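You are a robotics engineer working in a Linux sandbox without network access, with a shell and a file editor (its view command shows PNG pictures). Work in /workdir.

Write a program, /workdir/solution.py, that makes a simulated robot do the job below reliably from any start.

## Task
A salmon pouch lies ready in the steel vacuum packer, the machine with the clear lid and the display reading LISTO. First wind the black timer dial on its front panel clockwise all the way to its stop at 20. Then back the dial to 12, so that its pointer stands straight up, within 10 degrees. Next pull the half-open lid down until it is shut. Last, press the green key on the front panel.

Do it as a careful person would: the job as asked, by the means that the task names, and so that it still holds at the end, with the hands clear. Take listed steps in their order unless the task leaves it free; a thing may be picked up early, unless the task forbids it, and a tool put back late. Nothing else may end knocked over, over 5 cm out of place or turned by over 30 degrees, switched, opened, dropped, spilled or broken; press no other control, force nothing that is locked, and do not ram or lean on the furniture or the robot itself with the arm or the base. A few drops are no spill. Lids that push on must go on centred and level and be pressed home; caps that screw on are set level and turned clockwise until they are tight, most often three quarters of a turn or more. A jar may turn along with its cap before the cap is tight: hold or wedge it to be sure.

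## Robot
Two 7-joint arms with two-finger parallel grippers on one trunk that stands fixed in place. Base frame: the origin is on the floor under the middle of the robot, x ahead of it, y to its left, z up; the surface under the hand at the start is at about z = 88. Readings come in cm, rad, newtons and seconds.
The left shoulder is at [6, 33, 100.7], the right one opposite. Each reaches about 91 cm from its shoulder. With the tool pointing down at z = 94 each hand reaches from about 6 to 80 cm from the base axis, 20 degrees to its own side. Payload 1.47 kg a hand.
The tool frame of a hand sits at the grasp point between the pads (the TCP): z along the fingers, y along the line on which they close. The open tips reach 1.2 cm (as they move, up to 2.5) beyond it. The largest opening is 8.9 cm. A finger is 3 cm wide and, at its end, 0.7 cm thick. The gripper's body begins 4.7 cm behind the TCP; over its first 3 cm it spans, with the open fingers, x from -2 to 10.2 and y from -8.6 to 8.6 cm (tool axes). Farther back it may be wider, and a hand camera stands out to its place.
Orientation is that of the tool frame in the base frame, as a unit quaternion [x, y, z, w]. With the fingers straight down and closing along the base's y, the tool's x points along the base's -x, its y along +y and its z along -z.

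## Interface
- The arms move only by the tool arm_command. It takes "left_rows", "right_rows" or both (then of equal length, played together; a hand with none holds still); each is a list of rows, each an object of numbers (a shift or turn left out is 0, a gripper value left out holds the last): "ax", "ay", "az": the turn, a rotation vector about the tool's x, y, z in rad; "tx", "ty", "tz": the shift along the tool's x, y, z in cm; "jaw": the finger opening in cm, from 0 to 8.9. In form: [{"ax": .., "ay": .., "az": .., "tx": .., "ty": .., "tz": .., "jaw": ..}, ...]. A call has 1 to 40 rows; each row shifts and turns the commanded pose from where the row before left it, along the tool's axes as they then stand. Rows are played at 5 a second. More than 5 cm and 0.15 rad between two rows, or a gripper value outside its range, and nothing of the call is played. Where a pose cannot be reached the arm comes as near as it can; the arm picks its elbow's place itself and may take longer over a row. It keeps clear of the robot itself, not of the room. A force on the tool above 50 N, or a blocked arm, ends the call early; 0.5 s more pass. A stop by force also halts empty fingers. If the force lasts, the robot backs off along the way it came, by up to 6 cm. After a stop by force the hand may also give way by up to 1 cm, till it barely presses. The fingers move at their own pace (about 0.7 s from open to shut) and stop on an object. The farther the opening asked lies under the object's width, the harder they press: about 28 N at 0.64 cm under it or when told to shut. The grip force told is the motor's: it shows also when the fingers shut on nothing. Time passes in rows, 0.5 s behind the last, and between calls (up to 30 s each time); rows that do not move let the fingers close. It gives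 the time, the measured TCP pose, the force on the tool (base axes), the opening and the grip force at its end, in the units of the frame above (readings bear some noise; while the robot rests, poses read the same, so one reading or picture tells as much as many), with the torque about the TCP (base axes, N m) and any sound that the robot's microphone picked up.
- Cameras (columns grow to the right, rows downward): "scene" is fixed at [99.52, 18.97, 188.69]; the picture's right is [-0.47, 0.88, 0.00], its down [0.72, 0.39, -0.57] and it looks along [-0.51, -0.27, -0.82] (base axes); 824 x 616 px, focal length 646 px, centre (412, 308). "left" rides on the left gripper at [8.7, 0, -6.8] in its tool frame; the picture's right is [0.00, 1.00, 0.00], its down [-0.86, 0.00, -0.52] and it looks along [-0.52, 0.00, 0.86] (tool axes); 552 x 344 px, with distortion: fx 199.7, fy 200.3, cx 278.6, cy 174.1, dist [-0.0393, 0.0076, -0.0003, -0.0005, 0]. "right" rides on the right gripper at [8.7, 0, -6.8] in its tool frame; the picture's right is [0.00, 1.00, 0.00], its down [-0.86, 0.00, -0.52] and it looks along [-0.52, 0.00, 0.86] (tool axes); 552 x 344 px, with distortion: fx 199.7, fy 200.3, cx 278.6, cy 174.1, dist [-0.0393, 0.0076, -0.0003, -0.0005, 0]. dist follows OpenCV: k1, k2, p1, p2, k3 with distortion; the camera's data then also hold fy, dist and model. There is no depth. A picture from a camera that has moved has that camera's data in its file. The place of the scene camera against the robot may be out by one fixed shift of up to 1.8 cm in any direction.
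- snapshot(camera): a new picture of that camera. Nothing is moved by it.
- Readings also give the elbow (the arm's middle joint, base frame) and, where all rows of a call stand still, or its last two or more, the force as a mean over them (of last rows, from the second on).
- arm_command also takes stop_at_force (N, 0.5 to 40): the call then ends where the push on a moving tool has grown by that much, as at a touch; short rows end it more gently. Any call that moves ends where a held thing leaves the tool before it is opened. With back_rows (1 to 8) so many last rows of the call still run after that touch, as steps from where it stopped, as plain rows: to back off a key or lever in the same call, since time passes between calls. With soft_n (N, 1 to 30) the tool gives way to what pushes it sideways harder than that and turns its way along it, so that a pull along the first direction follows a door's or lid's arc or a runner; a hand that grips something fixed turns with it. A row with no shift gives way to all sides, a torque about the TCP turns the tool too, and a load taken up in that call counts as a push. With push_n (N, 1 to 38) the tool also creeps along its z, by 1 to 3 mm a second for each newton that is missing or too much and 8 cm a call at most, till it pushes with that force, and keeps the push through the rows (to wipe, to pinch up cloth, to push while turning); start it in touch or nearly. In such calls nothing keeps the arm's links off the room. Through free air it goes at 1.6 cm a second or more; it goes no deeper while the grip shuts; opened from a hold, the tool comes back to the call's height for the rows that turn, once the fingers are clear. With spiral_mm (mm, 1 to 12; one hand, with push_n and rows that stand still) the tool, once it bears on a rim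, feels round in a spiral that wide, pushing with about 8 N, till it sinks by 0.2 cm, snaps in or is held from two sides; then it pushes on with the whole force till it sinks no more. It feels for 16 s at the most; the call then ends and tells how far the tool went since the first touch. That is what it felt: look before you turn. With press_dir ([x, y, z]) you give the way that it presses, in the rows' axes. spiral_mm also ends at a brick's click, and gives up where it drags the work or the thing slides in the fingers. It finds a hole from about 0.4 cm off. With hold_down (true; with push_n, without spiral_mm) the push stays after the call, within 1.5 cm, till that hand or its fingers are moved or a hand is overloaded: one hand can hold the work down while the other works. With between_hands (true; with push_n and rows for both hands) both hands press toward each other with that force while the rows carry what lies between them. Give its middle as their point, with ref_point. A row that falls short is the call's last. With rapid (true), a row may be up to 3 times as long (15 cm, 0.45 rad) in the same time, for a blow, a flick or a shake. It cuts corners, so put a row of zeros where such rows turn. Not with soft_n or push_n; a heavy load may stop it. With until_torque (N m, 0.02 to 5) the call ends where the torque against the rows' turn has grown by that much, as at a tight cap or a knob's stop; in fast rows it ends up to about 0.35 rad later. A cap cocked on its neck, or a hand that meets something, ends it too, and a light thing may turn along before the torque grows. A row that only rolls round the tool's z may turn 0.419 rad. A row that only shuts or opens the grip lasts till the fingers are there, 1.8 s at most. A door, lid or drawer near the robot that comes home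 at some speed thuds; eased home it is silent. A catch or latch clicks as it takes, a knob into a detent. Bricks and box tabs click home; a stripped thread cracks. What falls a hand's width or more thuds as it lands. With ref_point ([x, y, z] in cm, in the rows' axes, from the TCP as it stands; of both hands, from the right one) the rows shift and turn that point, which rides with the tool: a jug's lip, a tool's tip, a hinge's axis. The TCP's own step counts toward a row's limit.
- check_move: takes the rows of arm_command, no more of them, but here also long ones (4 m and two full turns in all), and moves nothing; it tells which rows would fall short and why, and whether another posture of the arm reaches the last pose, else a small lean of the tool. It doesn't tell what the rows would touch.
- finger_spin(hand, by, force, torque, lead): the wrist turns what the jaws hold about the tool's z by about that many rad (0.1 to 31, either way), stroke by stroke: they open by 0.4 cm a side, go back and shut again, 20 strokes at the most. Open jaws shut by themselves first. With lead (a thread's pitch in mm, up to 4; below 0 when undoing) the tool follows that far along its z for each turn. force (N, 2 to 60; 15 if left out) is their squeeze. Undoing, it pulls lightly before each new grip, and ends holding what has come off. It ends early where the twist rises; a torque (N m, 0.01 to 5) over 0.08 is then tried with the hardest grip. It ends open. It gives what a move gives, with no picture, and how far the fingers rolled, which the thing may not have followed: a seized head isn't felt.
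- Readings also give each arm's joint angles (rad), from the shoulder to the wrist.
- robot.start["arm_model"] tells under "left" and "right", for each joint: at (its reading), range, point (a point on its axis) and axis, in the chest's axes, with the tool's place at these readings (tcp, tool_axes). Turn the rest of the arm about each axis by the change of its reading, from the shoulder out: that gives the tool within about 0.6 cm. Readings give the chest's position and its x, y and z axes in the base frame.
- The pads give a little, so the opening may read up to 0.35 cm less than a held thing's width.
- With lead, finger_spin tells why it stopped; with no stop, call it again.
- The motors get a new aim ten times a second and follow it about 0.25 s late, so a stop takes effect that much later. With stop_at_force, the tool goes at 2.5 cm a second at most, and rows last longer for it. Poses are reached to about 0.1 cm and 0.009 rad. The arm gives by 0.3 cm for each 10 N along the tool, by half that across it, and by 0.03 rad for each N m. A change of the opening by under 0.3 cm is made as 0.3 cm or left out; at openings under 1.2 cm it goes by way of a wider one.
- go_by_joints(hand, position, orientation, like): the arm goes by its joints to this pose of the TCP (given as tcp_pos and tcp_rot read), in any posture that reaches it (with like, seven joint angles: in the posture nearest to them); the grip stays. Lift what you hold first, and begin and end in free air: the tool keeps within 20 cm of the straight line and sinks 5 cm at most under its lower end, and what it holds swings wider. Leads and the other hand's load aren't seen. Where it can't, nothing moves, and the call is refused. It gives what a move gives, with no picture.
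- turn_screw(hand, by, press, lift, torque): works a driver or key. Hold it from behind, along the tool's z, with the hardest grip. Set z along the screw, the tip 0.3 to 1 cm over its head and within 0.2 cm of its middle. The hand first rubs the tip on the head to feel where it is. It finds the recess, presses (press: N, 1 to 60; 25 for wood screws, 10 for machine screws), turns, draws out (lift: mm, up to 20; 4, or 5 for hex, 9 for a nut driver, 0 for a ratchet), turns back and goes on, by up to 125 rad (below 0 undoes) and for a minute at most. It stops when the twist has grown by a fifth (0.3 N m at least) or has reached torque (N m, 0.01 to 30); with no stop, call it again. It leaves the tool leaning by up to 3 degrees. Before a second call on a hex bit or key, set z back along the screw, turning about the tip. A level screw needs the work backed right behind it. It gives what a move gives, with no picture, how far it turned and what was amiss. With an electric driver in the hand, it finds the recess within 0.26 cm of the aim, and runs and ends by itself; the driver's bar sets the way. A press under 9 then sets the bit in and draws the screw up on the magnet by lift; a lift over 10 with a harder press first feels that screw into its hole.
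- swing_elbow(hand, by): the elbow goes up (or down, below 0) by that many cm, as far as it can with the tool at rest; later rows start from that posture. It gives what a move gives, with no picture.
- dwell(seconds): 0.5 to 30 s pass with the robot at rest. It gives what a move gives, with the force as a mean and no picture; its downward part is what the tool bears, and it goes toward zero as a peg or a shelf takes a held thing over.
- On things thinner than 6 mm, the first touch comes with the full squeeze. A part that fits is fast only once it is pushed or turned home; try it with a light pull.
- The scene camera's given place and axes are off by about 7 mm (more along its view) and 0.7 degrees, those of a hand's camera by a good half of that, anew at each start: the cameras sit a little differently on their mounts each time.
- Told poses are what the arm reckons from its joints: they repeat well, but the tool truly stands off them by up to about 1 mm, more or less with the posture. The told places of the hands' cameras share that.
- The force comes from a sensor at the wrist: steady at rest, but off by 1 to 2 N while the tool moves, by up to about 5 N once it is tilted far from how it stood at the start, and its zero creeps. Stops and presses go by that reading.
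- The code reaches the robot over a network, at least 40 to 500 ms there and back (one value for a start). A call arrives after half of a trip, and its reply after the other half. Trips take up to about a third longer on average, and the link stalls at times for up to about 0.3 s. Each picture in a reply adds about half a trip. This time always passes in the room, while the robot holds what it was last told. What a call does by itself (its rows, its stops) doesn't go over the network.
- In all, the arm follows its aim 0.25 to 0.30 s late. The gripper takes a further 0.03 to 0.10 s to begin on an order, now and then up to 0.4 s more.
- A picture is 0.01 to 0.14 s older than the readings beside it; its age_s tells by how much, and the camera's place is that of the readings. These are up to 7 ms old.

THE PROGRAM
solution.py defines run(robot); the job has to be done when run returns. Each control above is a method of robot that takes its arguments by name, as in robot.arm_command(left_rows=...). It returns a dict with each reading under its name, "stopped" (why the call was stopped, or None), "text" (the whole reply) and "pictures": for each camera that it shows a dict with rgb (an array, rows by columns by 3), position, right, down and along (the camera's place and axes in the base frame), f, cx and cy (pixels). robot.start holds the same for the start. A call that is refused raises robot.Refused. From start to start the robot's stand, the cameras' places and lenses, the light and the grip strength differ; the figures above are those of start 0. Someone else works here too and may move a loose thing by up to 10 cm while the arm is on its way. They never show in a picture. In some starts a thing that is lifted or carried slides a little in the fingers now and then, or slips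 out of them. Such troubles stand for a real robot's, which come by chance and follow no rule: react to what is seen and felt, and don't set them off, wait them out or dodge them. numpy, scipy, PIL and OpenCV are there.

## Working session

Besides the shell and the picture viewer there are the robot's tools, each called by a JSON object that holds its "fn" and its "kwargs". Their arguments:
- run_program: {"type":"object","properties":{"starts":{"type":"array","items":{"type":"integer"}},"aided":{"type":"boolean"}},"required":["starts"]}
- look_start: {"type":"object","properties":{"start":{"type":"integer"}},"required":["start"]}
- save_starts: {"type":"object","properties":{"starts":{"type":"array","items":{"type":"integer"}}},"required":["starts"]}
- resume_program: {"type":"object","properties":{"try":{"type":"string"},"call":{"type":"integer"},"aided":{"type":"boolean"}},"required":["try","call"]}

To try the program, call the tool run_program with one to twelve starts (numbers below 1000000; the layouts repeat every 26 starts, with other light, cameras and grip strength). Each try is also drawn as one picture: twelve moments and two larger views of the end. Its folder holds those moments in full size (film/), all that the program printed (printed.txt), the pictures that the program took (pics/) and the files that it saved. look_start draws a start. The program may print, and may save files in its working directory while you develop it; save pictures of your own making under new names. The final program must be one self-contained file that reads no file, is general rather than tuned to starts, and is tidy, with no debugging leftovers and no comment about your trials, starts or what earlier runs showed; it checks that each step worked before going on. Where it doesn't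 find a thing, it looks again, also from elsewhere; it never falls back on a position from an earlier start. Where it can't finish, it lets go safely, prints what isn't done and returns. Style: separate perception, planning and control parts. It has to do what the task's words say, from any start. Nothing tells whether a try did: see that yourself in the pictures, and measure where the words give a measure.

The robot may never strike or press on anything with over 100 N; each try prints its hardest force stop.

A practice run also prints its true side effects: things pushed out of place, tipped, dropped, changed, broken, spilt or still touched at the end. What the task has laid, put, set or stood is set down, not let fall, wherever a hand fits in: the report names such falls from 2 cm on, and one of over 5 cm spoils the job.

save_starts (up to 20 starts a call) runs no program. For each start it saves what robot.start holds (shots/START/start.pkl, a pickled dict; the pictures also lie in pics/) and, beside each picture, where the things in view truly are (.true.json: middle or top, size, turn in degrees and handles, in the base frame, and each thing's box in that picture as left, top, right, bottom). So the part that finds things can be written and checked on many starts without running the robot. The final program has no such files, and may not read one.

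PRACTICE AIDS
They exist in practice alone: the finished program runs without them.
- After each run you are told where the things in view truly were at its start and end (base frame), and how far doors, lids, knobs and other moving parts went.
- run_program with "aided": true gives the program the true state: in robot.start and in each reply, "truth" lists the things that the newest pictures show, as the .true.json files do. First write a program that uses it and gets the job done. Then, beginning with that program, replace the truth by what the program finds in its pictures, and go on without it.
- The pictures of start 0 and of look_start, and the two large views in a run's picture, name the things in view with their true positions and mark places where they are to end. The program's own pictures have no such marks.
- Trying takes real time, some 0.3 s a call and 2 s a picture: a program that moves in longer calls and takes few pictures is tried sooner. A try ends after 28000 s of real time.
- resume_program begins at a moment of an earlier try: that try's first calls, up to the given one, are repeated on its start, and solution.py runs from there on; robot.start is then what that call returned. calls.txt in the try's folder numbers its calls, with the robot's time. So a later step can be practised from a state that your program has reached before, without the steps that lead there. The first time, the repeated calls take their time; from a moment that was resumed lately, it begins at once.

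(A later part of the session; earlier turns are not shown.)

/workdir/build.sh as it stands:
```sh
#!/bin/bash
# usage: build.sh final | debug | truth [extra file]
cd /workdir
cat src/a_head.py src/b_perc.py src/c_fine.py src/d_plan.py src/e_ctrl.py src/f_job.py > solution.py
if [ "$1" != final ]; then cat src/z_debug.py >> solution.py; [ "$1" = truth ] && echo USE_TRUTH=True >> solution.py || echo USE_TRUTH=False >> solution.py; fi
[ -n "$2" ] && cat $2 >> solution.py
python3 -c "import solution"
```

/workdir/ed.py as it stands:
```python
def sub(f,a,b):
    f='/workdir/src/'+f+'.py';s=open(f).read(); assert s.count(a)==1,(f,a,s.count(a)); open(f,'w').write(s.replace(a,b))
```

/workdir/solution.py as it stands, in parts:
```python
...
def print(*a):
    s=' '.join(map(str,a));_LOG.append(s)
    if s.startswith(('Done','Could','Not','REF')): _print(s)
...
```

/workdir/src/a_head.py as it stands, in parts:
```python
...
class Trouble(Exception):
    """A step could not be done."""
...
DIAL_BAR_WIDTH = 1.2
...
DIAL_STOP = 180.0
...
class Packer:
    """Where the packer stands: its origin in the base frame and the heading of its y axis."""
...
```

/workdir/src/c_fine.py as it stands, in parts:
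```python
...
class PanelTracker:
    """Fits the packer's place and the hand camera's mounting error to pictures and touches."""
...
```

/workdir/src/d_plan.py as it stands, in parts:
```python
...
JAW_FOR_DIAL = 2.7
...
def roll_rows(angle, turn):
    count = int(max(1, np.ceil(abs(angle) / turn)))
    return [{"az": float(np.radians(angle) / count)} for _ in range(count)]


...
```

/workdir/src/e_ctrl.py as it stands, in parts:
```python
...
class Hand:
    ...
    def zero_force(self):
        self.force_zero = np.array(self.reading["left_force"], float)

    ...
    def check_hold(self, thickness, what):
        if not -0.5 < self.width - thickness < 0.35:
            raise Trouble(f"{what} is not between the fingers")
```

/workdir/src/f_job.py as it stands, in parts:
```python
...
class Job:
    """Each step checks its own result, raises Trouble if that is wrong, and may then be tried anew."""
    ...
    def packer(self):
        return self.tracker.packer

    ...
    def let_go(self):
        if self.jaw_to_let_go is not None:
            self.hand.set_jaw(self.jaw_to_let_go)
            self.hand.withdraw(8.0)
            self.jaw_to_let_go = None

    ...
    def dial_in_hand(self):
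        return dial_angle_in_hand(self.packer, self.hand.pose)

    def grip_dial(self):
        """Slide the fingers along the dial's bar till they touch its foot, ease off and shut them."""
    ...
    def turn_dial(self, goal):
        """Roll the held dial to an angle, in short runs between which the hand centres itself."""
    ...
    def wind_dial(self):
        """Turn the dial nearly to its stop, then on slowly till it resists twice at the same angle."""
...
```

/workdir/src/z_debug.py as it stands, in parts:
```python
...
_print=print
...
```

```bash
cd /workdir && cat > /tmp/e.py <<'EOF'
import sys; sys.path.insert(0,'/workdir')
from ed import sub
sub('f_job', '''        """Turn the dial nearly to its stop, then on slowly till it resists twice at the same angle."""
        self.grip_dial()
        self.turn_dial(DIAL_STOP - 6.0)
        stalled_at = -np.inf
        for torque in (0.3, 0.45, 0.6, 0.75):
            self.hand.play(roll_rows(DIAL_STOP + 8.0 - self.dial_in_hand(), 0.7), until_torque=torque)
            self.hand.check_hold(DIAL_BAR_WIDTH, "the dial")
            angle = self.dial_in_hand()
            if not self.hand.stopped:
                break
            if DIAL_STOP - 3.0 < angle < stalled_at + 1.0:
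                return f"the stop was felt at {angle:.0f} degrees"
            stalled_at = angle
        raise Trouble("its stop wasn't felt")
''', '''        """Turn the dial nearly to its stop, then on slowly till it no longer follows the hand.

        At the stop, either the torque halts the hand twice at one angle or the bar pries the jaws apart.
        """
        self.grip_dial()
        self.turn_dial(DIAL_STOP - 6.0)
        held_width, last_angle = self.hand.width, -np.inf
        for torque in (0.3, 0.35, 0.45, 0.6):
            self.hand.play(roll_rows(DIAL_STOP + 6.0 - self.dial_in_hand(), 0.7), until_torque=torque)
            angle = self.dial_in_hand()
            halted_again = self.hand.stopped and angle < last_angle + 1.0
            pried = self.hand.width > held_width + 0.08
            if angle > DIAL_STOP - 2.0 and (halted_again or pried):
                return f"the stop was felt at {angle:.0f} degrees"
            self.hand.check_hold(DIAL_BAR_WIDTH, "the dial")
            if not self.hand.stopped:
                break
            last_angle = angle
        raise Trouble("its stop wasn't felt")
''')
EOF
python /tmp/e.py; cat > /tmp/x3.py <<'EOF'

def _run(robot):
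    job=Job(robot)
    job.tracker=PanelTracker(Packer(np.array([79.6,-1.7,96.5]),-45.))
    job.jaw_to_let_go=JAW_FOR_DIAL
    job.hand.zero_force()
    job.grip_dial=lambda: None
    play=job.hand.play;n=[0]
    def p(rows,**k):
        if k.get('until_torque',1)<0.7 and MISS: k['until_torque']=3.
        play(rows,**k);_print('  ',k,round(job.dial_in_hand(),1),job.hand.width,job.hand.stopped,np.array(job.hand.reading['left_ft_torque'])@job.packer.axes)
    job.hand.play=p
    _print(job.wind_dial())
    job.turn_dial(90.);job.let_go()
    global MISS
EOF
sed -i '$d' /tmp/x3.py; echo 'MISS=True' >> /tmp/x3.py; ./build.sh debug /tmp/x3.py
```

```text
(no output)
```

{"fn": "resume_program", "kwargs": {"try": "014_start246", "call": 27, "aided": true}}

```text
start 246: the program ran to its end; ended at 56 s after 6 calls; force stops 0; side effects: none; picture: runs/019_start246/film.png
truly, at the start (base frame, cm): vacuum time dial middle [78.7, -0.9, 96.5], turned to 0.0 degrees (shut 0.0, open 180.0); vacuum packer lid middle [87.7, -31.2, 123.0], turned to 25.0 degrees (shut 0.0, open 60.0); vacuum start key middle [61.0, -19.9, 96.5], slid to -0.0 (shut 0.0, open 0.5); vacuum stop key middle [56.4, -24.5, 96.5], slid to -0.0 (shut 0.0, open 0.5); ice bowl middle [30.8, -52.0, 92.5], turned 45.0 degrees
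truly, at the end (base frame, cm): vacuum time dial middle [78.7, -0.9, 96.5], turned to 90.3 degrees (shut 0.0, open 180.0); vacuum packer lid middle [87.7, -31.2, 123.0], turned to 25.0 degrees (shut 0.0, open 60.0); vacuum start key middle [61.0, -19.9, 96.5], slid to -0.0 (shut 0.0, open 0.5); packing counter first drawer middle [70.5, 0.2, 75.3], slid to 0.0 (shut 0.0, open 34.0); tuna pouch middle [103.7, 12.3, 89.2]; vacuum stop key middle [56.4, -24.5, 96.5], slid to -0.0 (shut 0.0, open 0.5); ice bowl middle [30.8, -52.0, 92.5], turned 45.0 degrees; salmon pouch middle [87.4, -30.8, 107.2]; cod pouch middle [112.9, 3.1, 89.2]
truly, parts that move: vacuum time dial turns from 0 (shut) to 180 (open) degrees: 0 at the start, 0 to 180 on the way, 90.3 at the end; vacuum packer lid turns from 0 (shut) to 60 (open) degrees: 25 at the start, 25 to 25 on the way, 25 at the end; vacuum start key slides from 0 (shut) to 5 (open) mm: -0 at the start, -0 to -0 on the way, -0 at the end; vacuum stop key slides from 0 (shut) to 5 (open) mm: -0 at the start, -0 to -0 on the way, -0 at the end; packing counter first drawer slides from 0 (shut) to 340 (open) mm: 0 at the start, 0 to 0 on the way, 0 at the end
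   {'until_torque': 3.0} 184.4 1.37 False [-0.09 -0.71  0.55]
the stop was felt at 184 degrees
   {'until_torque': 0.8} 153.9 1.08 False [-0.01  0.06  0.27]
   {'until_torque': 0.8} 121.7 1.08 False [0.06 0.08 0.14]
   {'until_torque': 0.8} 90.3 1.08 False [0.01 0.06 0.3 ]
   {} 90.2 2.68 False [-0.04  0.04  0.35]
   {} 90.1 2.68 False [-0.01  0.03  0.35]
```

```bash
cd /workdir && ./build.sh final && grep -c "_Spy\|MISS\|truth" solution.py; awk 'length>112' solution.py; python -c "
import random;random.seed(5);print([random.randrange(1000,999999) for _ in range(36)])"
```

```text
0
[654159, 268853, 778820, 376951, 834820, 724985, 989230, 883388, 776839, 684704, 968127, 556787, 31414, 882168, 489240, 814651, 990181, 262150, 681499, 55372, 945662, 165470, 119705, 390853, 492854, 911631, 259550, 400253, 571174, 107927, 602820, 262442, 14751, 767701, 228257, 428977]
```

{"fn": "run_program", "kwargs": {"starts": [1040,2341,7802,13008,26011,41237,58904,77123,90456,123457,250003,731999]}}

```text
start 1040: the program ran to its end; ended at 111 s after 60 calls; force stops 0; side effects: none; picture: runs/020_start1040/film.png
truly, at the start (base frame, cm): vacuum time dial middle [78.7, -0.9, 96.5], turned to 0.0 degrees (shut 0.0, open 180.0); vacuum packer lid middle [87.7, -31.2, 123.0], turned to 25.0 degrees (shut 0.0, open 60.0); vacuum start key middle [61.0, -19.9, 96.5], slid to -0.0 (shut 0.0, open 0.5); vacuum stop key middle [56.4, -24.5, 96.5], slid to -0.0 (shut 0.0, open 0.5); ice bowl middle [30.8, -52.0, 92.5], turned 45.0 degrees
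truly, at the end (base frame, cm): vacuum time dial middle [78.7, -0.9, 96.5], turned to 89.9 degrees (shut 0.0, open 180.0); vacuum packer lid middle [85.6, -29.0, 113.0], turned to -0.0 degrees (shut 0.0, open 60.0); vacuum start key middle [61.0, -19.9, 96.5], slid to -0.0 (shut 0.0, open 0.5); vacuum stop key middle [56.4, -24.5, 96.5], slid to -0.0 (shut 0.0, open 0.5); packing counter first drawer middle [70.5, 0.2, 75.3], slid to 0.0 (shut 0.0, open 34.0); ice bowl middle [30.8, -52.0, 92.5], turned 45.0 degrees
truly, parts that move: vacuum time dial turns from 0 (shut) to 180 (open) degrees: 0 at the start, 0 to 180 on the way, 89.9 at the end; vacuum packer lid turns from 0 (shut) to 60 (open) degrees: 25 at the start, 0 to 25 on the way, -0 at the end; vacuum start key slides from 0 (shut) to 5 (open) mm: -0 at the start, -0 to 5 on the way, -0 at the end; vacuum stop key slides from 0 (shut) to 5 (open) mm: -0 at the start, -0 to -0 on the way, -0 at the end; packing counter first drawer slides from 0 (shut) to 340 (open) mm: 0 at the start, 0 to 0 on the way, 0 at the end
Done: find the packer (its dial is at [80.1 -2.1 96.7])
Done: wind the dial to its stop (the stop was felt at 180 degrees)
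Done: back the dial to 12 (the pointer is 0.1 degrees off upright)
Done: shut the lid (it stands at 0.1 degrees)
Done: press the green key (the display has changed)

start 2341: the program ran to its end; ended at 114 s after 62 calls; force stops 0; side effects: none; picture: runs/020_start2341/film.png
truly, at the start (base frame, cm): vacuum time dial middle [78.7, 6.2, 96.5], turned to 0.0 degrees (shut 0.0, open 180.0); vacuum packer lid middle [87.7, -24.1, 123.0], turned to 25.0 degrees (shut 0.0, open 60.0); vacuum start key middle [61.0, -12.9, 96.5], slid to -0.0 (shut 0.0, open 0.5); ice bowl middle [30.8, -45.0, 92.5], turned 45.0 degrees; vacuum stop key middle [56.4, -17.5, 96.5], slid to -0.0 (shut 0.0, open 0.5)
truly, at the end (base frame, cm): vacuum time dial middle [78.7, 6.2, 96.5], turned to 90.2 degrees (shut 0.0, open 180.0); vacuum packer lid middle [85.6, -22.0, 113.0], turned to -0.0 degrees (shut 0.0, open 60.0); vacuum start key middle [61.0, -12.9, 96.5], slid to -0.0 (shut 0.0, open 0.5); vacuum stop key middle [56.4, -17.5, 96.5], slid to -0.0 (shut 0.0, open 0.5); ice bowl middle [30.8, -45.0, 92.5], turned 45.0 degrees; packing counter first drawer middle [70.5, 7.3, 75.3], slid to 0.0 (shut 0.0, open 34.0)
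truly, parts that move: vacuum time dial turns from 0 (shut) to 180 (open) degrees: 0 at the start, 0 to 180 on the way, 90.2 at the end; vacuum packer lid turns from 0 (shut) to 60 (open) degrees: 25 at the start, 0 to 25 on the way, -0 at the end; vacuum start key slides from 0 (shut) to 5 (open) mm: -0 at the start, -0 to 5 on the way, -0 at the end; vacuum stop key slides from 0 (shut) to 5 (open) mm: -0 at the start, -0 to -0 on the way, -0 at the end; packing counter first drawer slides from 0 (shut) to 340 (open) mm: 0 at the start, 0 to 0 on the way, 0 at the end
Done: find the packer (its dial is at [79.6  5.2 96.5])
Done: wind the dial to its stop (the stop was felt at 180 degrees)
Done: back the dial to 12 (the pointer is 0.5 degrees off upright)
Done: shut the lid (it stands at 0.0 degrees)
Done: press the green key (the display has changed)

start 7802: the program ran to its end; ended at 110 s after 60 calls; force stops 0; side effects: none; picture: runs/020_start7802/film.png
truly, at the start (base frame, cm): vacuum time dial middle [75.1, 2.6, 96.5], turned to 0.0 degrees (shut 0.0, open 180.0); vacuum packer lid middle [84.2, -27.6, 123.0], turned to 25.0 degrees (shut 0.0, open 60.0); vacuum start key middle [57.4, -16.4, 96.5], slid to -0.0 (shut 0.0, open 0.5); vacuum stop key middle [52.8, -21.0, 96.5], slid to -0.0 (shut 0.0, open 0.5); ice bowl middle [27.3, -48.5, 92.5], turned 45.0 degrees
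truly, at the end (base frame, cm): vacuum time dial middle [75.1, 2.6, 96.5], turned to 90.0 degrees (shut 0.0, open 180.0); vacuum packer lid middle [82.1, -25.5, 113.0], turned to -0.0 degrees (shut 0.0, open 60.0); vacuum start key middle [57.4, -16.4, 96.5], slid to -0.0 (shut 0.0, open 0.5); vacuum stop key middle [52.8, -21.0, 96.5], slid to -0.0 (shut 0.0, open 0.5); packing counter first drawer middle [67.0, 3.7, 75.3], slid to 0.0 (shut 0.0, open 34.0); ice bowl middle [27.3, -48.5, 92.5], turned 45.0 degrees
truly, parts that move: vacuum time dial turns from 0 (shut) to 180 (open) degrees: 0 at the start, 0 to 180 on the way, 90 at the end; vacuum packer lid turns from 0 (shut) to 60 (open) degrees: 25 at the start, 0 to 25 on the way, -0 at the end; vacuum start key slides from 0 (shut) to 5 (open) mm: -0 at the start, -0 to 5 on the way, -0 at the end; vacuum stop key slides from 0 (shut) to 5 (open) mm: -0 at the start, -0 to -0 on the way, -0 at the end; packing counter first drawer slides from 0 (shut) to 340 (open) mm: 0 at the start, 0 to 0 on the way, 0 at the end
Done: find the packer (its dial is at [76.3  1.7 96.4])
Done: wind the dial to its stop (the stop was felt at 180 degrees)
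Done: back the dial to 12 (the pointer is 0.1 degrees off upright)
Done: shut the lid (it stands at 0.1 degrees)
Done: press the green key (the display has changed)

start 13008: the program ran to its end; ended at 99 s after 62 calls; force stops 0; side effects: none; picture: runs/020_start13008/film.png
truly, at the start (base frame, cm): vacuum time dial middle [82.2, 2.6, 96.5], turned to 0.0 degrees (shut 0.0, open 180.0); vacuum packer lid middle [91.3, -27.6, 123.0], turned to 25.0 degrees (shut 0.0, open 60.0); vacuum start key middle [64.5, -16.4, 96.5], slid to -0.0 (shut 0.0, open 0.5); ice bowl middle [34.4, -48.5, 92.5], turned 45.0 degrees; vacuum stop key middle [59.9, -21.0, 96.5], slid to -0.0 (shut 0.0, open 0.5)
truly, at the end (base frame, cm): vacuum time dial middle [82.2, 2.6, 96.5], turned to 90.4 degrees (shut 0.0, open 180.0); vacuum packer lid middle [89.1, -25.5, 113.0], turned to -0.0 degrees (shut 0.0, open 60.0); vacuum start key middle [64.5, -16.4, 96.5], slid to -0.0 (shut 0.0, open 0.5); vacuum stop key middle [59.9, -21.0, 96.5], slid to -0.0 (shut 0.0, open 0.5); packing counter first drawer middle [74.0, 3.7, 75.3], slid to 0.0 (shut 0.0, open 34.0); ice bowl middle [34.4, -48.5, 92.5], turned 45.0 degrees
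truly, parts that move: vacuum time dial turns from 0 (shut) to 180 (open) degrees: 0 at the start, 0 to 180 on the way, 90.4 at the end; vacuum packer lid turns from 0 (shut) to 60 (open) degrees: 25 at the start, -0 to 25 on the way, -0 at the end; vacuum start key slides from 0 (shut) to 5 (open) mm: -0 at the start, -0 to 5 on the way, -0 at the end; vacuum stop key slides from 0 (shut) to 5 (open) mm: -0 at the start, -0 to -0 on the way, -0 at the end; packing counter first drawer slides from 0 (shut) to 340 (open) mm: 0 at the start, 0 to 0 on the way, 0 at the end
Done: find the packer (its dial is at [83.5  1.7 96.6])
Done: wind the dial to its stop (the stop was felt at 180 degrees)
Done: back the dial to 12 (the pointer is 0.9 degrees off upright)
Done: shut the lid (it stands at 0.0 degrees)
Done: press the green key (the display has changed)

start 26011: the program ran to its end; ended at 121 s after 61 calls; force stops 0; side effects: none; picture: runs/020_start26011/film.png
truly, at the start (base frame, cm): vacuum time dial middle [82.2, 2.6, 96.5], turned to 0.0 degrees (shut 0.0, open 180.0); vacuum packer lid middle [91.3, -27.6, 123.0], turned to 25.0 degrees (shut 0.0, open 60.0); vacuum start key middle [64.5, -16.4, 96.5], slid to -0.0 (shut 0.0, open 0.5); ice bowl middle [34.4, -48.5, 92.5], turned 45.0 degrees; vacuum stop key middle [59.9, -21.0, 96.5], slid to -0.0 (shut 0.0, open 0.5)
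truly, at the end (base frame, cm): vacuum time dial middle [82.2, 2.6, 96.5], turned to 89.9 degrees (shut 0.0, open 180.0); vacuum packer lid middle [89.1, -25.5, 113.0], turned to -0.0 degrees (shut 0.0, open 60.0); vacuum start key middle [64.5, -16.4, 96.5], slid to -0.0 (shut 0.0, open 0.5); vacuum stop key middle [59.9, -21.0, 96.5], slid to -0.0 (shut 0.0, open 0.5); packing counter first drawer middle [74.0, 3.7, 75.3], slid to 0.0 (shut 0.0, open 34.0); ice bowl middle [34.4, -48.5, 92.5], turned 45.0 degrees
truly, parts that move: vacuum time dial turns from 0 (shut) to 180 (open) degrees: 0 at the start, 0 to 180 on the way, 89.9 at the end; vacuum packer lid turns from 0 (shut) to 60 (open) degrees: 25 at the start, 0 to 25 on the way, -0 at the end; vacuum start key slides from 0 (shut) to 5 (open) mm: -0 at the start, -0 to 5 on the way, -0 at the end; vacuum stop key slides from 0 (shut) to 5 (open) mm: -0 at the start, -0 to -0 on the way, -0 at the end; packing counter first drawer slides from 0 (shut) to 340 (open) mm: 0 at the start, 0 to 0 on the way, 0 at the end
Done: find the packer (its dial is at [82.9  1.9 96.5])
Done: wind the dial to its stop (the stop was felt at 180 degrees)
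Done: back the dial to 12 (the pointer is 0.4 degrees off upright)
Done: shut the lid (it stands at 0.1 degrees)
Done: press the green key (the display has changed)

start 41237: the program ran to its end; ended at 103 s after 62 calls; force stops 0; side effects: none; picture: runs/020_start41237/film.png
truly, at the start (base frame, cm): vacuum time dial middle [78.7, 6.2, 96.5], turned to 0.0 degrees (shut 0.0, open 180.0); vacuum packer lid middle [87.7, -24.1, 123.0], turned to 25.0 degrees (shut 0.0, open 60.0); vacuum start key middle [61.0, -12.9, 96.5], slid to -0.0 (shut 0.0, open 0.5); ice bowl middle [30.8, -45.0, 92.5], turned 45.0 degrees; vacuum stop key middle [56.4, -17.5, 96.5], slid to -0.0 (shut 0.0, open 0.5)
truly, at the end (base frame, cm): vacuum time dial middle [78.7, 6.2, 96.5], turned to 89.8 degrees (shut 0.0, open 180.0); vacuum packer lid middle [85.6, -22.0, 113.0], turned to -0.0 degrees (shut 0.0, open 60.0); vacuum start key middle [61.0, -12.9, 96.5], slid to -0.0 (shut 0.0, open 0.5); vacuum stop key middle [56.4, -17.5, 96.5], slid to -0.0 (shut 0.0, open 0.5); ice bowl middle [30.8, -45.0, 92.5], turned 45.0 degrees; packing counter first drawer middle [70.5, 7.3, 75.3], slid to 0.0 (shut 0.0, open 34.0)
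truly, parts that move: vacuum time dial turns from 0 (shut) to 180 (open) degrees: 0 at the start, 0 to 180 on the way, 89.8 at the end; vacuum packer lid turns from 0 (shut) to 60 (open) degrees: 25 at the start, -0 to 25 on the way, -0 at the end; vacuum start key slides from 0 (shut) to 5 (open) mm: -0 at the start, -0 to 5 on the way, -0 at the end; vacuum stop key slides from 0 (shut) to 5 (open) mm: -0 at the start, -0 to -0 on the way, -0 at the end; packing counter first drawer slides from 0 (shut) to 340 (open) mm: 0 at the start, 0 to 0 on the way, 0 at the end
Done: find the packer (its dial is at [79.4  5.4 96.5])
Done: wind the dial to its stop (the stop was felt at 180 degrees)
Done: back the dial to 12 (the pointer is 0.3 degrees off upright)
Done: shut the lid (it stands at 0.0 degrees)
Done: press the green key (the display has changed)

start 58904: the program ran to its end; ended at 98 s after 60 calls; force stops 0; side effects: none; picture: runs/020_start58904/film.png
truly, at the start (base frame, cm): vacuum time dial middle [75.1, 2.6, 96.5], turned to 0.0 degrees (shut 0.0, open 180.0); vacuum packer lid middle [84.2, -27.6, 123.0], turned to 25.0 degrees (shut 0.0, open 60.0); vacuum start key middle [57.4, -16.4, 96.5], slid to -0.0 (shut 0.0, open 0.5); vacuum stop key middle [52.8, -21.0, 96.5], slid to -0.0 (shut 0.0, open 0.5); ice bowl middle [27.3, -48.5, 92.5], turned 45.0 degrees
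truly, at the end (base frame, cm): vacuum time dial middle [75.1, 2.6, 96.5], turned to 90.0 degrees (shut 0.0, open 180.0); vacuum packer lid middle [82.1, -25.5, 113.0], turned to -0.0 degrees (shut 0.0, open 60.0); vacuum start key middle [57.4, -16.4, 96.5], slid to -0.0 (shut 0.0, open 0.5); vacuum stop key middle [52.8, -21.0, 96.5], slid to -0.0 (shut 0.0, open 0.5); packing counter first drawer middle [67.0, 3.7, 75.3], slid to 0.0 (shut 0.0, open 34.0); ice bowl middle [27.3, -48.5, 92.5], turned 45.0 degrees
truly, parts that move: vacuum time dial turns from 0 (shut) to 180 (open) degrees: 0 at the start, 0 to 180 on the way, 90 at the end; vacuum packer lid turns from 0 (shut) to 60 (open) degrees: 25 at the start, 0 to 25 on the way, -0 at the end; vacuum start key slides from 0 (shut) to 5 (open) mm: -0 at the start, -0 to 5 on the way, -0 at the end; vacuum stop key slides from 0 (shut) to 5 (open) mm: -0 at the start, -0 to -0 on the way, -0 at the end; packing counter first drawer slides from 0 (shut) to 340 (open) mm: 0 at the start, 0 to 0 on the way, 0 at the end
Done: find the packer (its dial is at [76.   1.8 96.5])
Done: wind the dial to its stop (the stop was felt at 180 degrees)
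Done: back the dial to 12 (the pointer is 0.0 degrees off upright)
Done: shut the lid (it stands at 0.0 degrees)
Done: press the green key (the display has changed)

start 77123: the program ran to its end; ended at 121 s after 61 calls; force stops 0; side effects: none; picture: runs/020_start77123/film.png
truly, at the start (base frame, cm): vacuum time dial middle [78.7, 6.2, 96.5], turned to 0.0 degrees (shut 0.0, open 180.0); vacuum packer lid middle [87.7, -24.1, 123.0], turned to 25.0 degrees (shut 0.0, open 60.0); vacuum start key middle [61.0, -12.9, 96.5], slid to -0.0 (shut 0.0, open 0.5); ice bowl middle [30.8, -45.0, 92.5], turned 45.0 degrees; vacuum stop key middle [56.4, -17.5, 96.5], slid to -0.0 (shut 0.0, open 0.5)
truly, at the end (base frame, cm): vacuum time dial middle [78.7, 6.2, 96.5], turned to 90.1 degrees (shut 0.0, open 180.0); vacuum packer lid middle [85.6, -22.0, 113.0], turned to -0.0 degrees (shut 0.0, open 60.0); vacuum start key middle [61.0, -12.9, 96.5], slid to -0.0 (shut 0.0, open 0.5); vacuum stop key middle [56.4, -17.5, 96.5], slid to -0.0 (shut 0.0, open 0.5); ice bowl middle [30.8, -45.0, 92.5], turned 45.0 degrees; packing counter first drawer middle [70.5, 7.3, 75.3], slid to 0.0 (shut 0.0, open 34.0)
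truly, parts that move: vacuum time dial turns from 0 (shut) to 180 (open) degrees: 0 at the start, 0 to 180 on the way, 90.1 at the end; vacuum packer lid turns from 0 (shut) to 60 (open) degrees: 25 at the start, -0 to 25 on the way, -0 at the end; vacuum start key slides from 0 (shut) to 5 (open) mm: -0 at the start, -0 to 5 on the way, -0 at the end; vacuum stop key slides from 0 (shut) to 5 (open) mm: -0 at the start, -0 to -0 on the way, -0 at the end; packing counter first drawer slides from 0 (shut) to 340 (open) mm: 0 at the start, 0 to 0 on the way, 0 at the end
Done: find the packer (its dial is at [79.6  5.3 96.6])
Done: wind the dial to its stop (the stop was felt at 180 degrees)
Done: back the dial to 12 (the pointer is 0.1 degrees off upright)
Done: shut the lid (it stands at 0.0 degrees)
Done: press the green key (the display has changed)

start 90456: the program ran to its end; ended at 96 s after 61 calls; force stops 0; side effects: none; picture: runs/020_start90456/film.png
truly, at the start (base frame, cm): vacuum time dial middle [75.1, 2.6, 96.5], turned to 0.0 degrees (shut 0.0, open 180.0); vacuum packer lid middle [84.2, -27.6, 123.0], turned to 25.0 degrees (shut 0.0, open 60.0); vacuum start key middle [57.4, -16.4, 96.5], slid to -0.0 (shut 0.0, open 0.5); vacuum stop key middle [52.8, -21.0, 96.5], slid to -0.0 (shut 0.0, open 0.5); ice bowl middle [27.3, -48.5, 92.5], turned 45.0 degrees
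truly, at the end (base frame, cm): vacuum time dial middle [75.1, 2.6, 96.5], turned to 89.7 degrees (shut 0.0, open 180.0); vacuum packer lid middle [82.1, -25.5, 113.0], turned to -0.0 degrees (shut 0.0, open 60.0); vacuum start key middle [57.4, -16.4, 96.5], slid to -0.0 (shut 0.0, open 0.5); vacuum stop key middle [52.8, -21.0, 96.5], slid to -0.0 (shut 0.0, open 0.5); packing counter first drawer middle [67.0, 3.7, 75.3], slid to 0.0 (shut 0.0, open 34.0); ice bowl middle [27.3, -48.5, 92.5], turned 45.0 degrees
truly, parts that move: vacuum time dial turns from 0 (shut) to 180 (open) degrees: 0 at the start, 0 to 180 on the way, 89.7 at the end; vacuum packer lid turns from 0 (shut) to 60 (open) degrees: 25 at the start, -0 to 25 on the way, -0 at the end; vacuum start key slides from 0 (shut) to 5 (open) mm: -0 at the start, -0 to 5 on the way, -0 at the end; vacuum stop key slides from 0 (shut) to 5 (open) mm: -0 at the start, -0 to -0 on the way, -0 at the end; packing counter first drawer slides from 0 (shut) to 340 (open) mm: 0 at the start, 0 to 0 on the way, 0 at the end
Done: find the packer (its dial is at [75.8  1.8 96.5])
Done: wind the dial to its stop (the stop was felt at 180 degrees)
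Done: back the dial to 12 (the pointer is 0.5 degrees off upright)
Done: shut the lid (it stands at 0.1 degrees)
Done: press the green key (the display has changed)

start 123457: the program ran to its end; ended at 100 s after 60 calls; force stops 0; side effects: none; picture: runs/020_start123457/film.png
truly, at the start (base frame, cm): vacuum time dial middle [78.7, -0.9, 96.5], turned to 0.0 degrees (shut 0.0, open 180.0); vacuum packer lid middle [87.7, -31.2, 123.0], turned to 25.0 degrees (shut 0.0, open 60.0); vacuum start key middle [61.0, -19.9, 96.5], slid to -0.0 (shut 0.0, open 0.5); vacuum stop key middle [56.4, -24.5, 96.5], slid to -0.0 (shut 0.0, open 0.5); ice bowl middle [30.8, -52.0, 92.5], turned 45.0 degrees
truly, at the end (base frame, cm): vacuum time dial middle [78.7, -0.9, 96.5], turned to 90.0 degrees (shut 0.0, open 180.0); vacuum packer lid middle [85.6, -29.0, 113.0], turned to -0.0 degrees (shut 0.0, open 60.0); vacuum start key middle [61.0, -19.9, 96.5], slid to -0.0 (shut 0.0, open 0.5); vacuum stop key middle [56.4, -24.5, 96.5], slid to -0.0 (shut 0.0, open 0.5); packing counter first drawer middle [70.5, 0.2, 75.3], slid to 0.0 (shut 0.0, open 34.0); ice bowl middle [30.8, -52.0, 92.5], turned 45.0 degrees
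truly, parts that move: vacuum time dial turns from 0 (shut) to 180 (open) degrees: 0 at the start, 0 to 180 on the way, 90 at the end; vacuum packer lid turns from 0 (shut) to 60 (open) degrees: 25 at the start, -0 to 25 on the way, -0 at the end; vacuum start key slides from 0 (shut) to 5 (open) mm: -0 at the start, -0 to 5 on the way, -0 at the end; vacuum stop key slides from 0 (shut) to 5 (open) mm: -0 at the start, -0 to -0 on the way, -0 at the end; packing counter first drawer slides from 0 (shut) to 340 (open) mm: 0 at the start, 0 to 0 on the way, 0 at the end
Done: find the packer (its dial is at [79.5 -1.8 96.4])
Done: wind the dial to its stop (the stop was felt at 180 degrees)
Done: back the dial to 12 (the pointer is 0.1 degrees off upright)
Done: shut the lid (it stands at 0.0 degrees)
Done: press the green key (the display has changed)

start 250003: the program ran to its end; ended at 105 s after 60 calls; force stops 0; side effects: none; picture: runs/020_start250003/film.png
truly, at the start (base frame, cm): vacuum time dial middle [78.7, 6.2, 96.5], turned to 0.0 degrees (shut 0.0, open 180.0); vacuum packer lid middle [87.7, -24.1, 123.0], turned to 25.0 degrees (shut 0.0, open 60.0); vacuum start key middle [61.0, -12.9, 96.5], slid to -0.0 (shut 0.0, open 0.5); ice bowl middle [30.8, -45.0, 92.5], turned 45.0 degrees; vacuum stop key middle [56.4, -17.5, 96.5], slid to -0.0 (shut 0.0, open 0.5)
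truly, at the end (base frame, cm): vacuum time dial middle [78.7, 6.2, 96.5], turned to 90.0 degrees (shut 0.0, open 180.0); vacuum packer lid middle [85.6, -22.0, 113.0], turned to -0.0 degrees (shut 0.0, open 60.0); vacuum start key middle [61.0, -12.9, 96.5], slid to -0.0 (shut 0.0, open 0.5); vacuum stop key middle [56.4, -17.5, 96.5], slid to -0.0 (shut 0.0, open 0.5); ice bowl middle [30.8, -45.0, 92.5], turned 45.0 degrees; packing counter first drawer middle [70.5, 7.3, 75.3], slid to 0.0 (shut 0.0, open 34.0)
truly, parts that move: vacuum time dial turns from 0 (shut) to 180 (open) degrees: 0 at the start, 0 to 180 on the way, 90 at the end; vacuum packer lid turns from 0 (shut) to 60 (open) degrees: 25 at the start, -0 to 25 on the way, -0 at the end; vacuum start key slides from 0 (shut) to 5 (open) mm: -0 at the start, -0 to 5 on the way, -0 at the end; vacuum stop key slides from 0 (shut) to 5 (open) mm: -0 at the start, -0 to -0 on the way, -0 at the end; packing counter first drawer slides from 0 (shut) to 340 (open) mm: 0 at the start, 0 to 0 on the way, 0 at the end
Done: find the packer (its dial is at [79.6  5.2 96.4])
Done: wind the dial to its stop (the stop was felt at 180 degrees)
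Done: back the dial to 12 (the pointer is 0.1 degrees off upright)
Done: shut the lid (it stands at 0.1 degrees)
Done: press the green key (the display has changed)

start 731999: the program ran to its end; ended at 99 s after 61 calls; force stops 0; side effects: none; picture: runs/020_start731999/film.png
truly, at the start (base frame, cm): vacuum time dial middle [75.1, 2.6, 96.5], turned to 0.0 degrees (shut 0.0, open 180.0); vacuum packer lid middle [84.2, -27.6, 123.0], turned to 25.0 degrees (shut 0.0, open 60.0); vacuum start key middle [57.4, -16.4, 96.5], slid to -0.0 (shut 0.0, open 0.5); vacuum stop key middle [52.8, -21.0, 96.5], slid to -0.0 (shut 0.0, open 0.5); ice bowl middle [27.3, -48.5, 92.5], turned 45.0 degrees
truly, at the end (base frame, cm): vacuum time dial middle [75.1, 2.6, 96.5], turned to 89.9 degrees (shut 0.0, open 180.0); vacuum packer lid middle [82.1, -25.5, 113.0], turned to -0.0 degrees (shut 0.0, open 60.0); vacuum start key middle [57.4, -16.4, 96.5], slid to -0.0 (shut 0.0, open 0.5); vacuum stop key middle [52.8, -21.0, 96.5], slid to -0.0 (shut 0.0, open 0.5); packing counter first drawer middle [67.0, 3.7, 75.3], slid to 0.0 (shut 0.0, open 34.0); ice bowl middle [27.3, -48.5, 92.5], turned 45.0 degrees
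truly, parts that move: vacuum time dial turns from 0 (shut) to 180 (open) degrees: 0 at the start, 0 to 180 on the way, 89.9 at the end; vacuum packer lid turns from 0 (shut) to 60 (open) degrees: 25 at the start, 0 to 25 on the way, -0 at the end; vacuum start key slides from 0 (shut) to 5 (open) mm: -0 at the start, -0 to 5 on the way, -0 at the end; vacuum stop key slides from 0 (shut) to 5 (open) mm: -0 at the start, -0 to -0 on the way, -0 at the end; packing counter first drawer slides from 0 (shut) to 340 (open) mm: 0 at the start, 0 to 0 on the way, 0 at the end
Done: find the packer (its dial is at [75.9  1.9 96.4])
Done: wind the dial to its stop (the stop was felt at 180 degrees)
Done: back the dial to 12 (the pointer is 0.1 degrees off upright)
Done: shut the lid (it stands at 0.1 degrees)
Done: press the green key (the display has changed)
```

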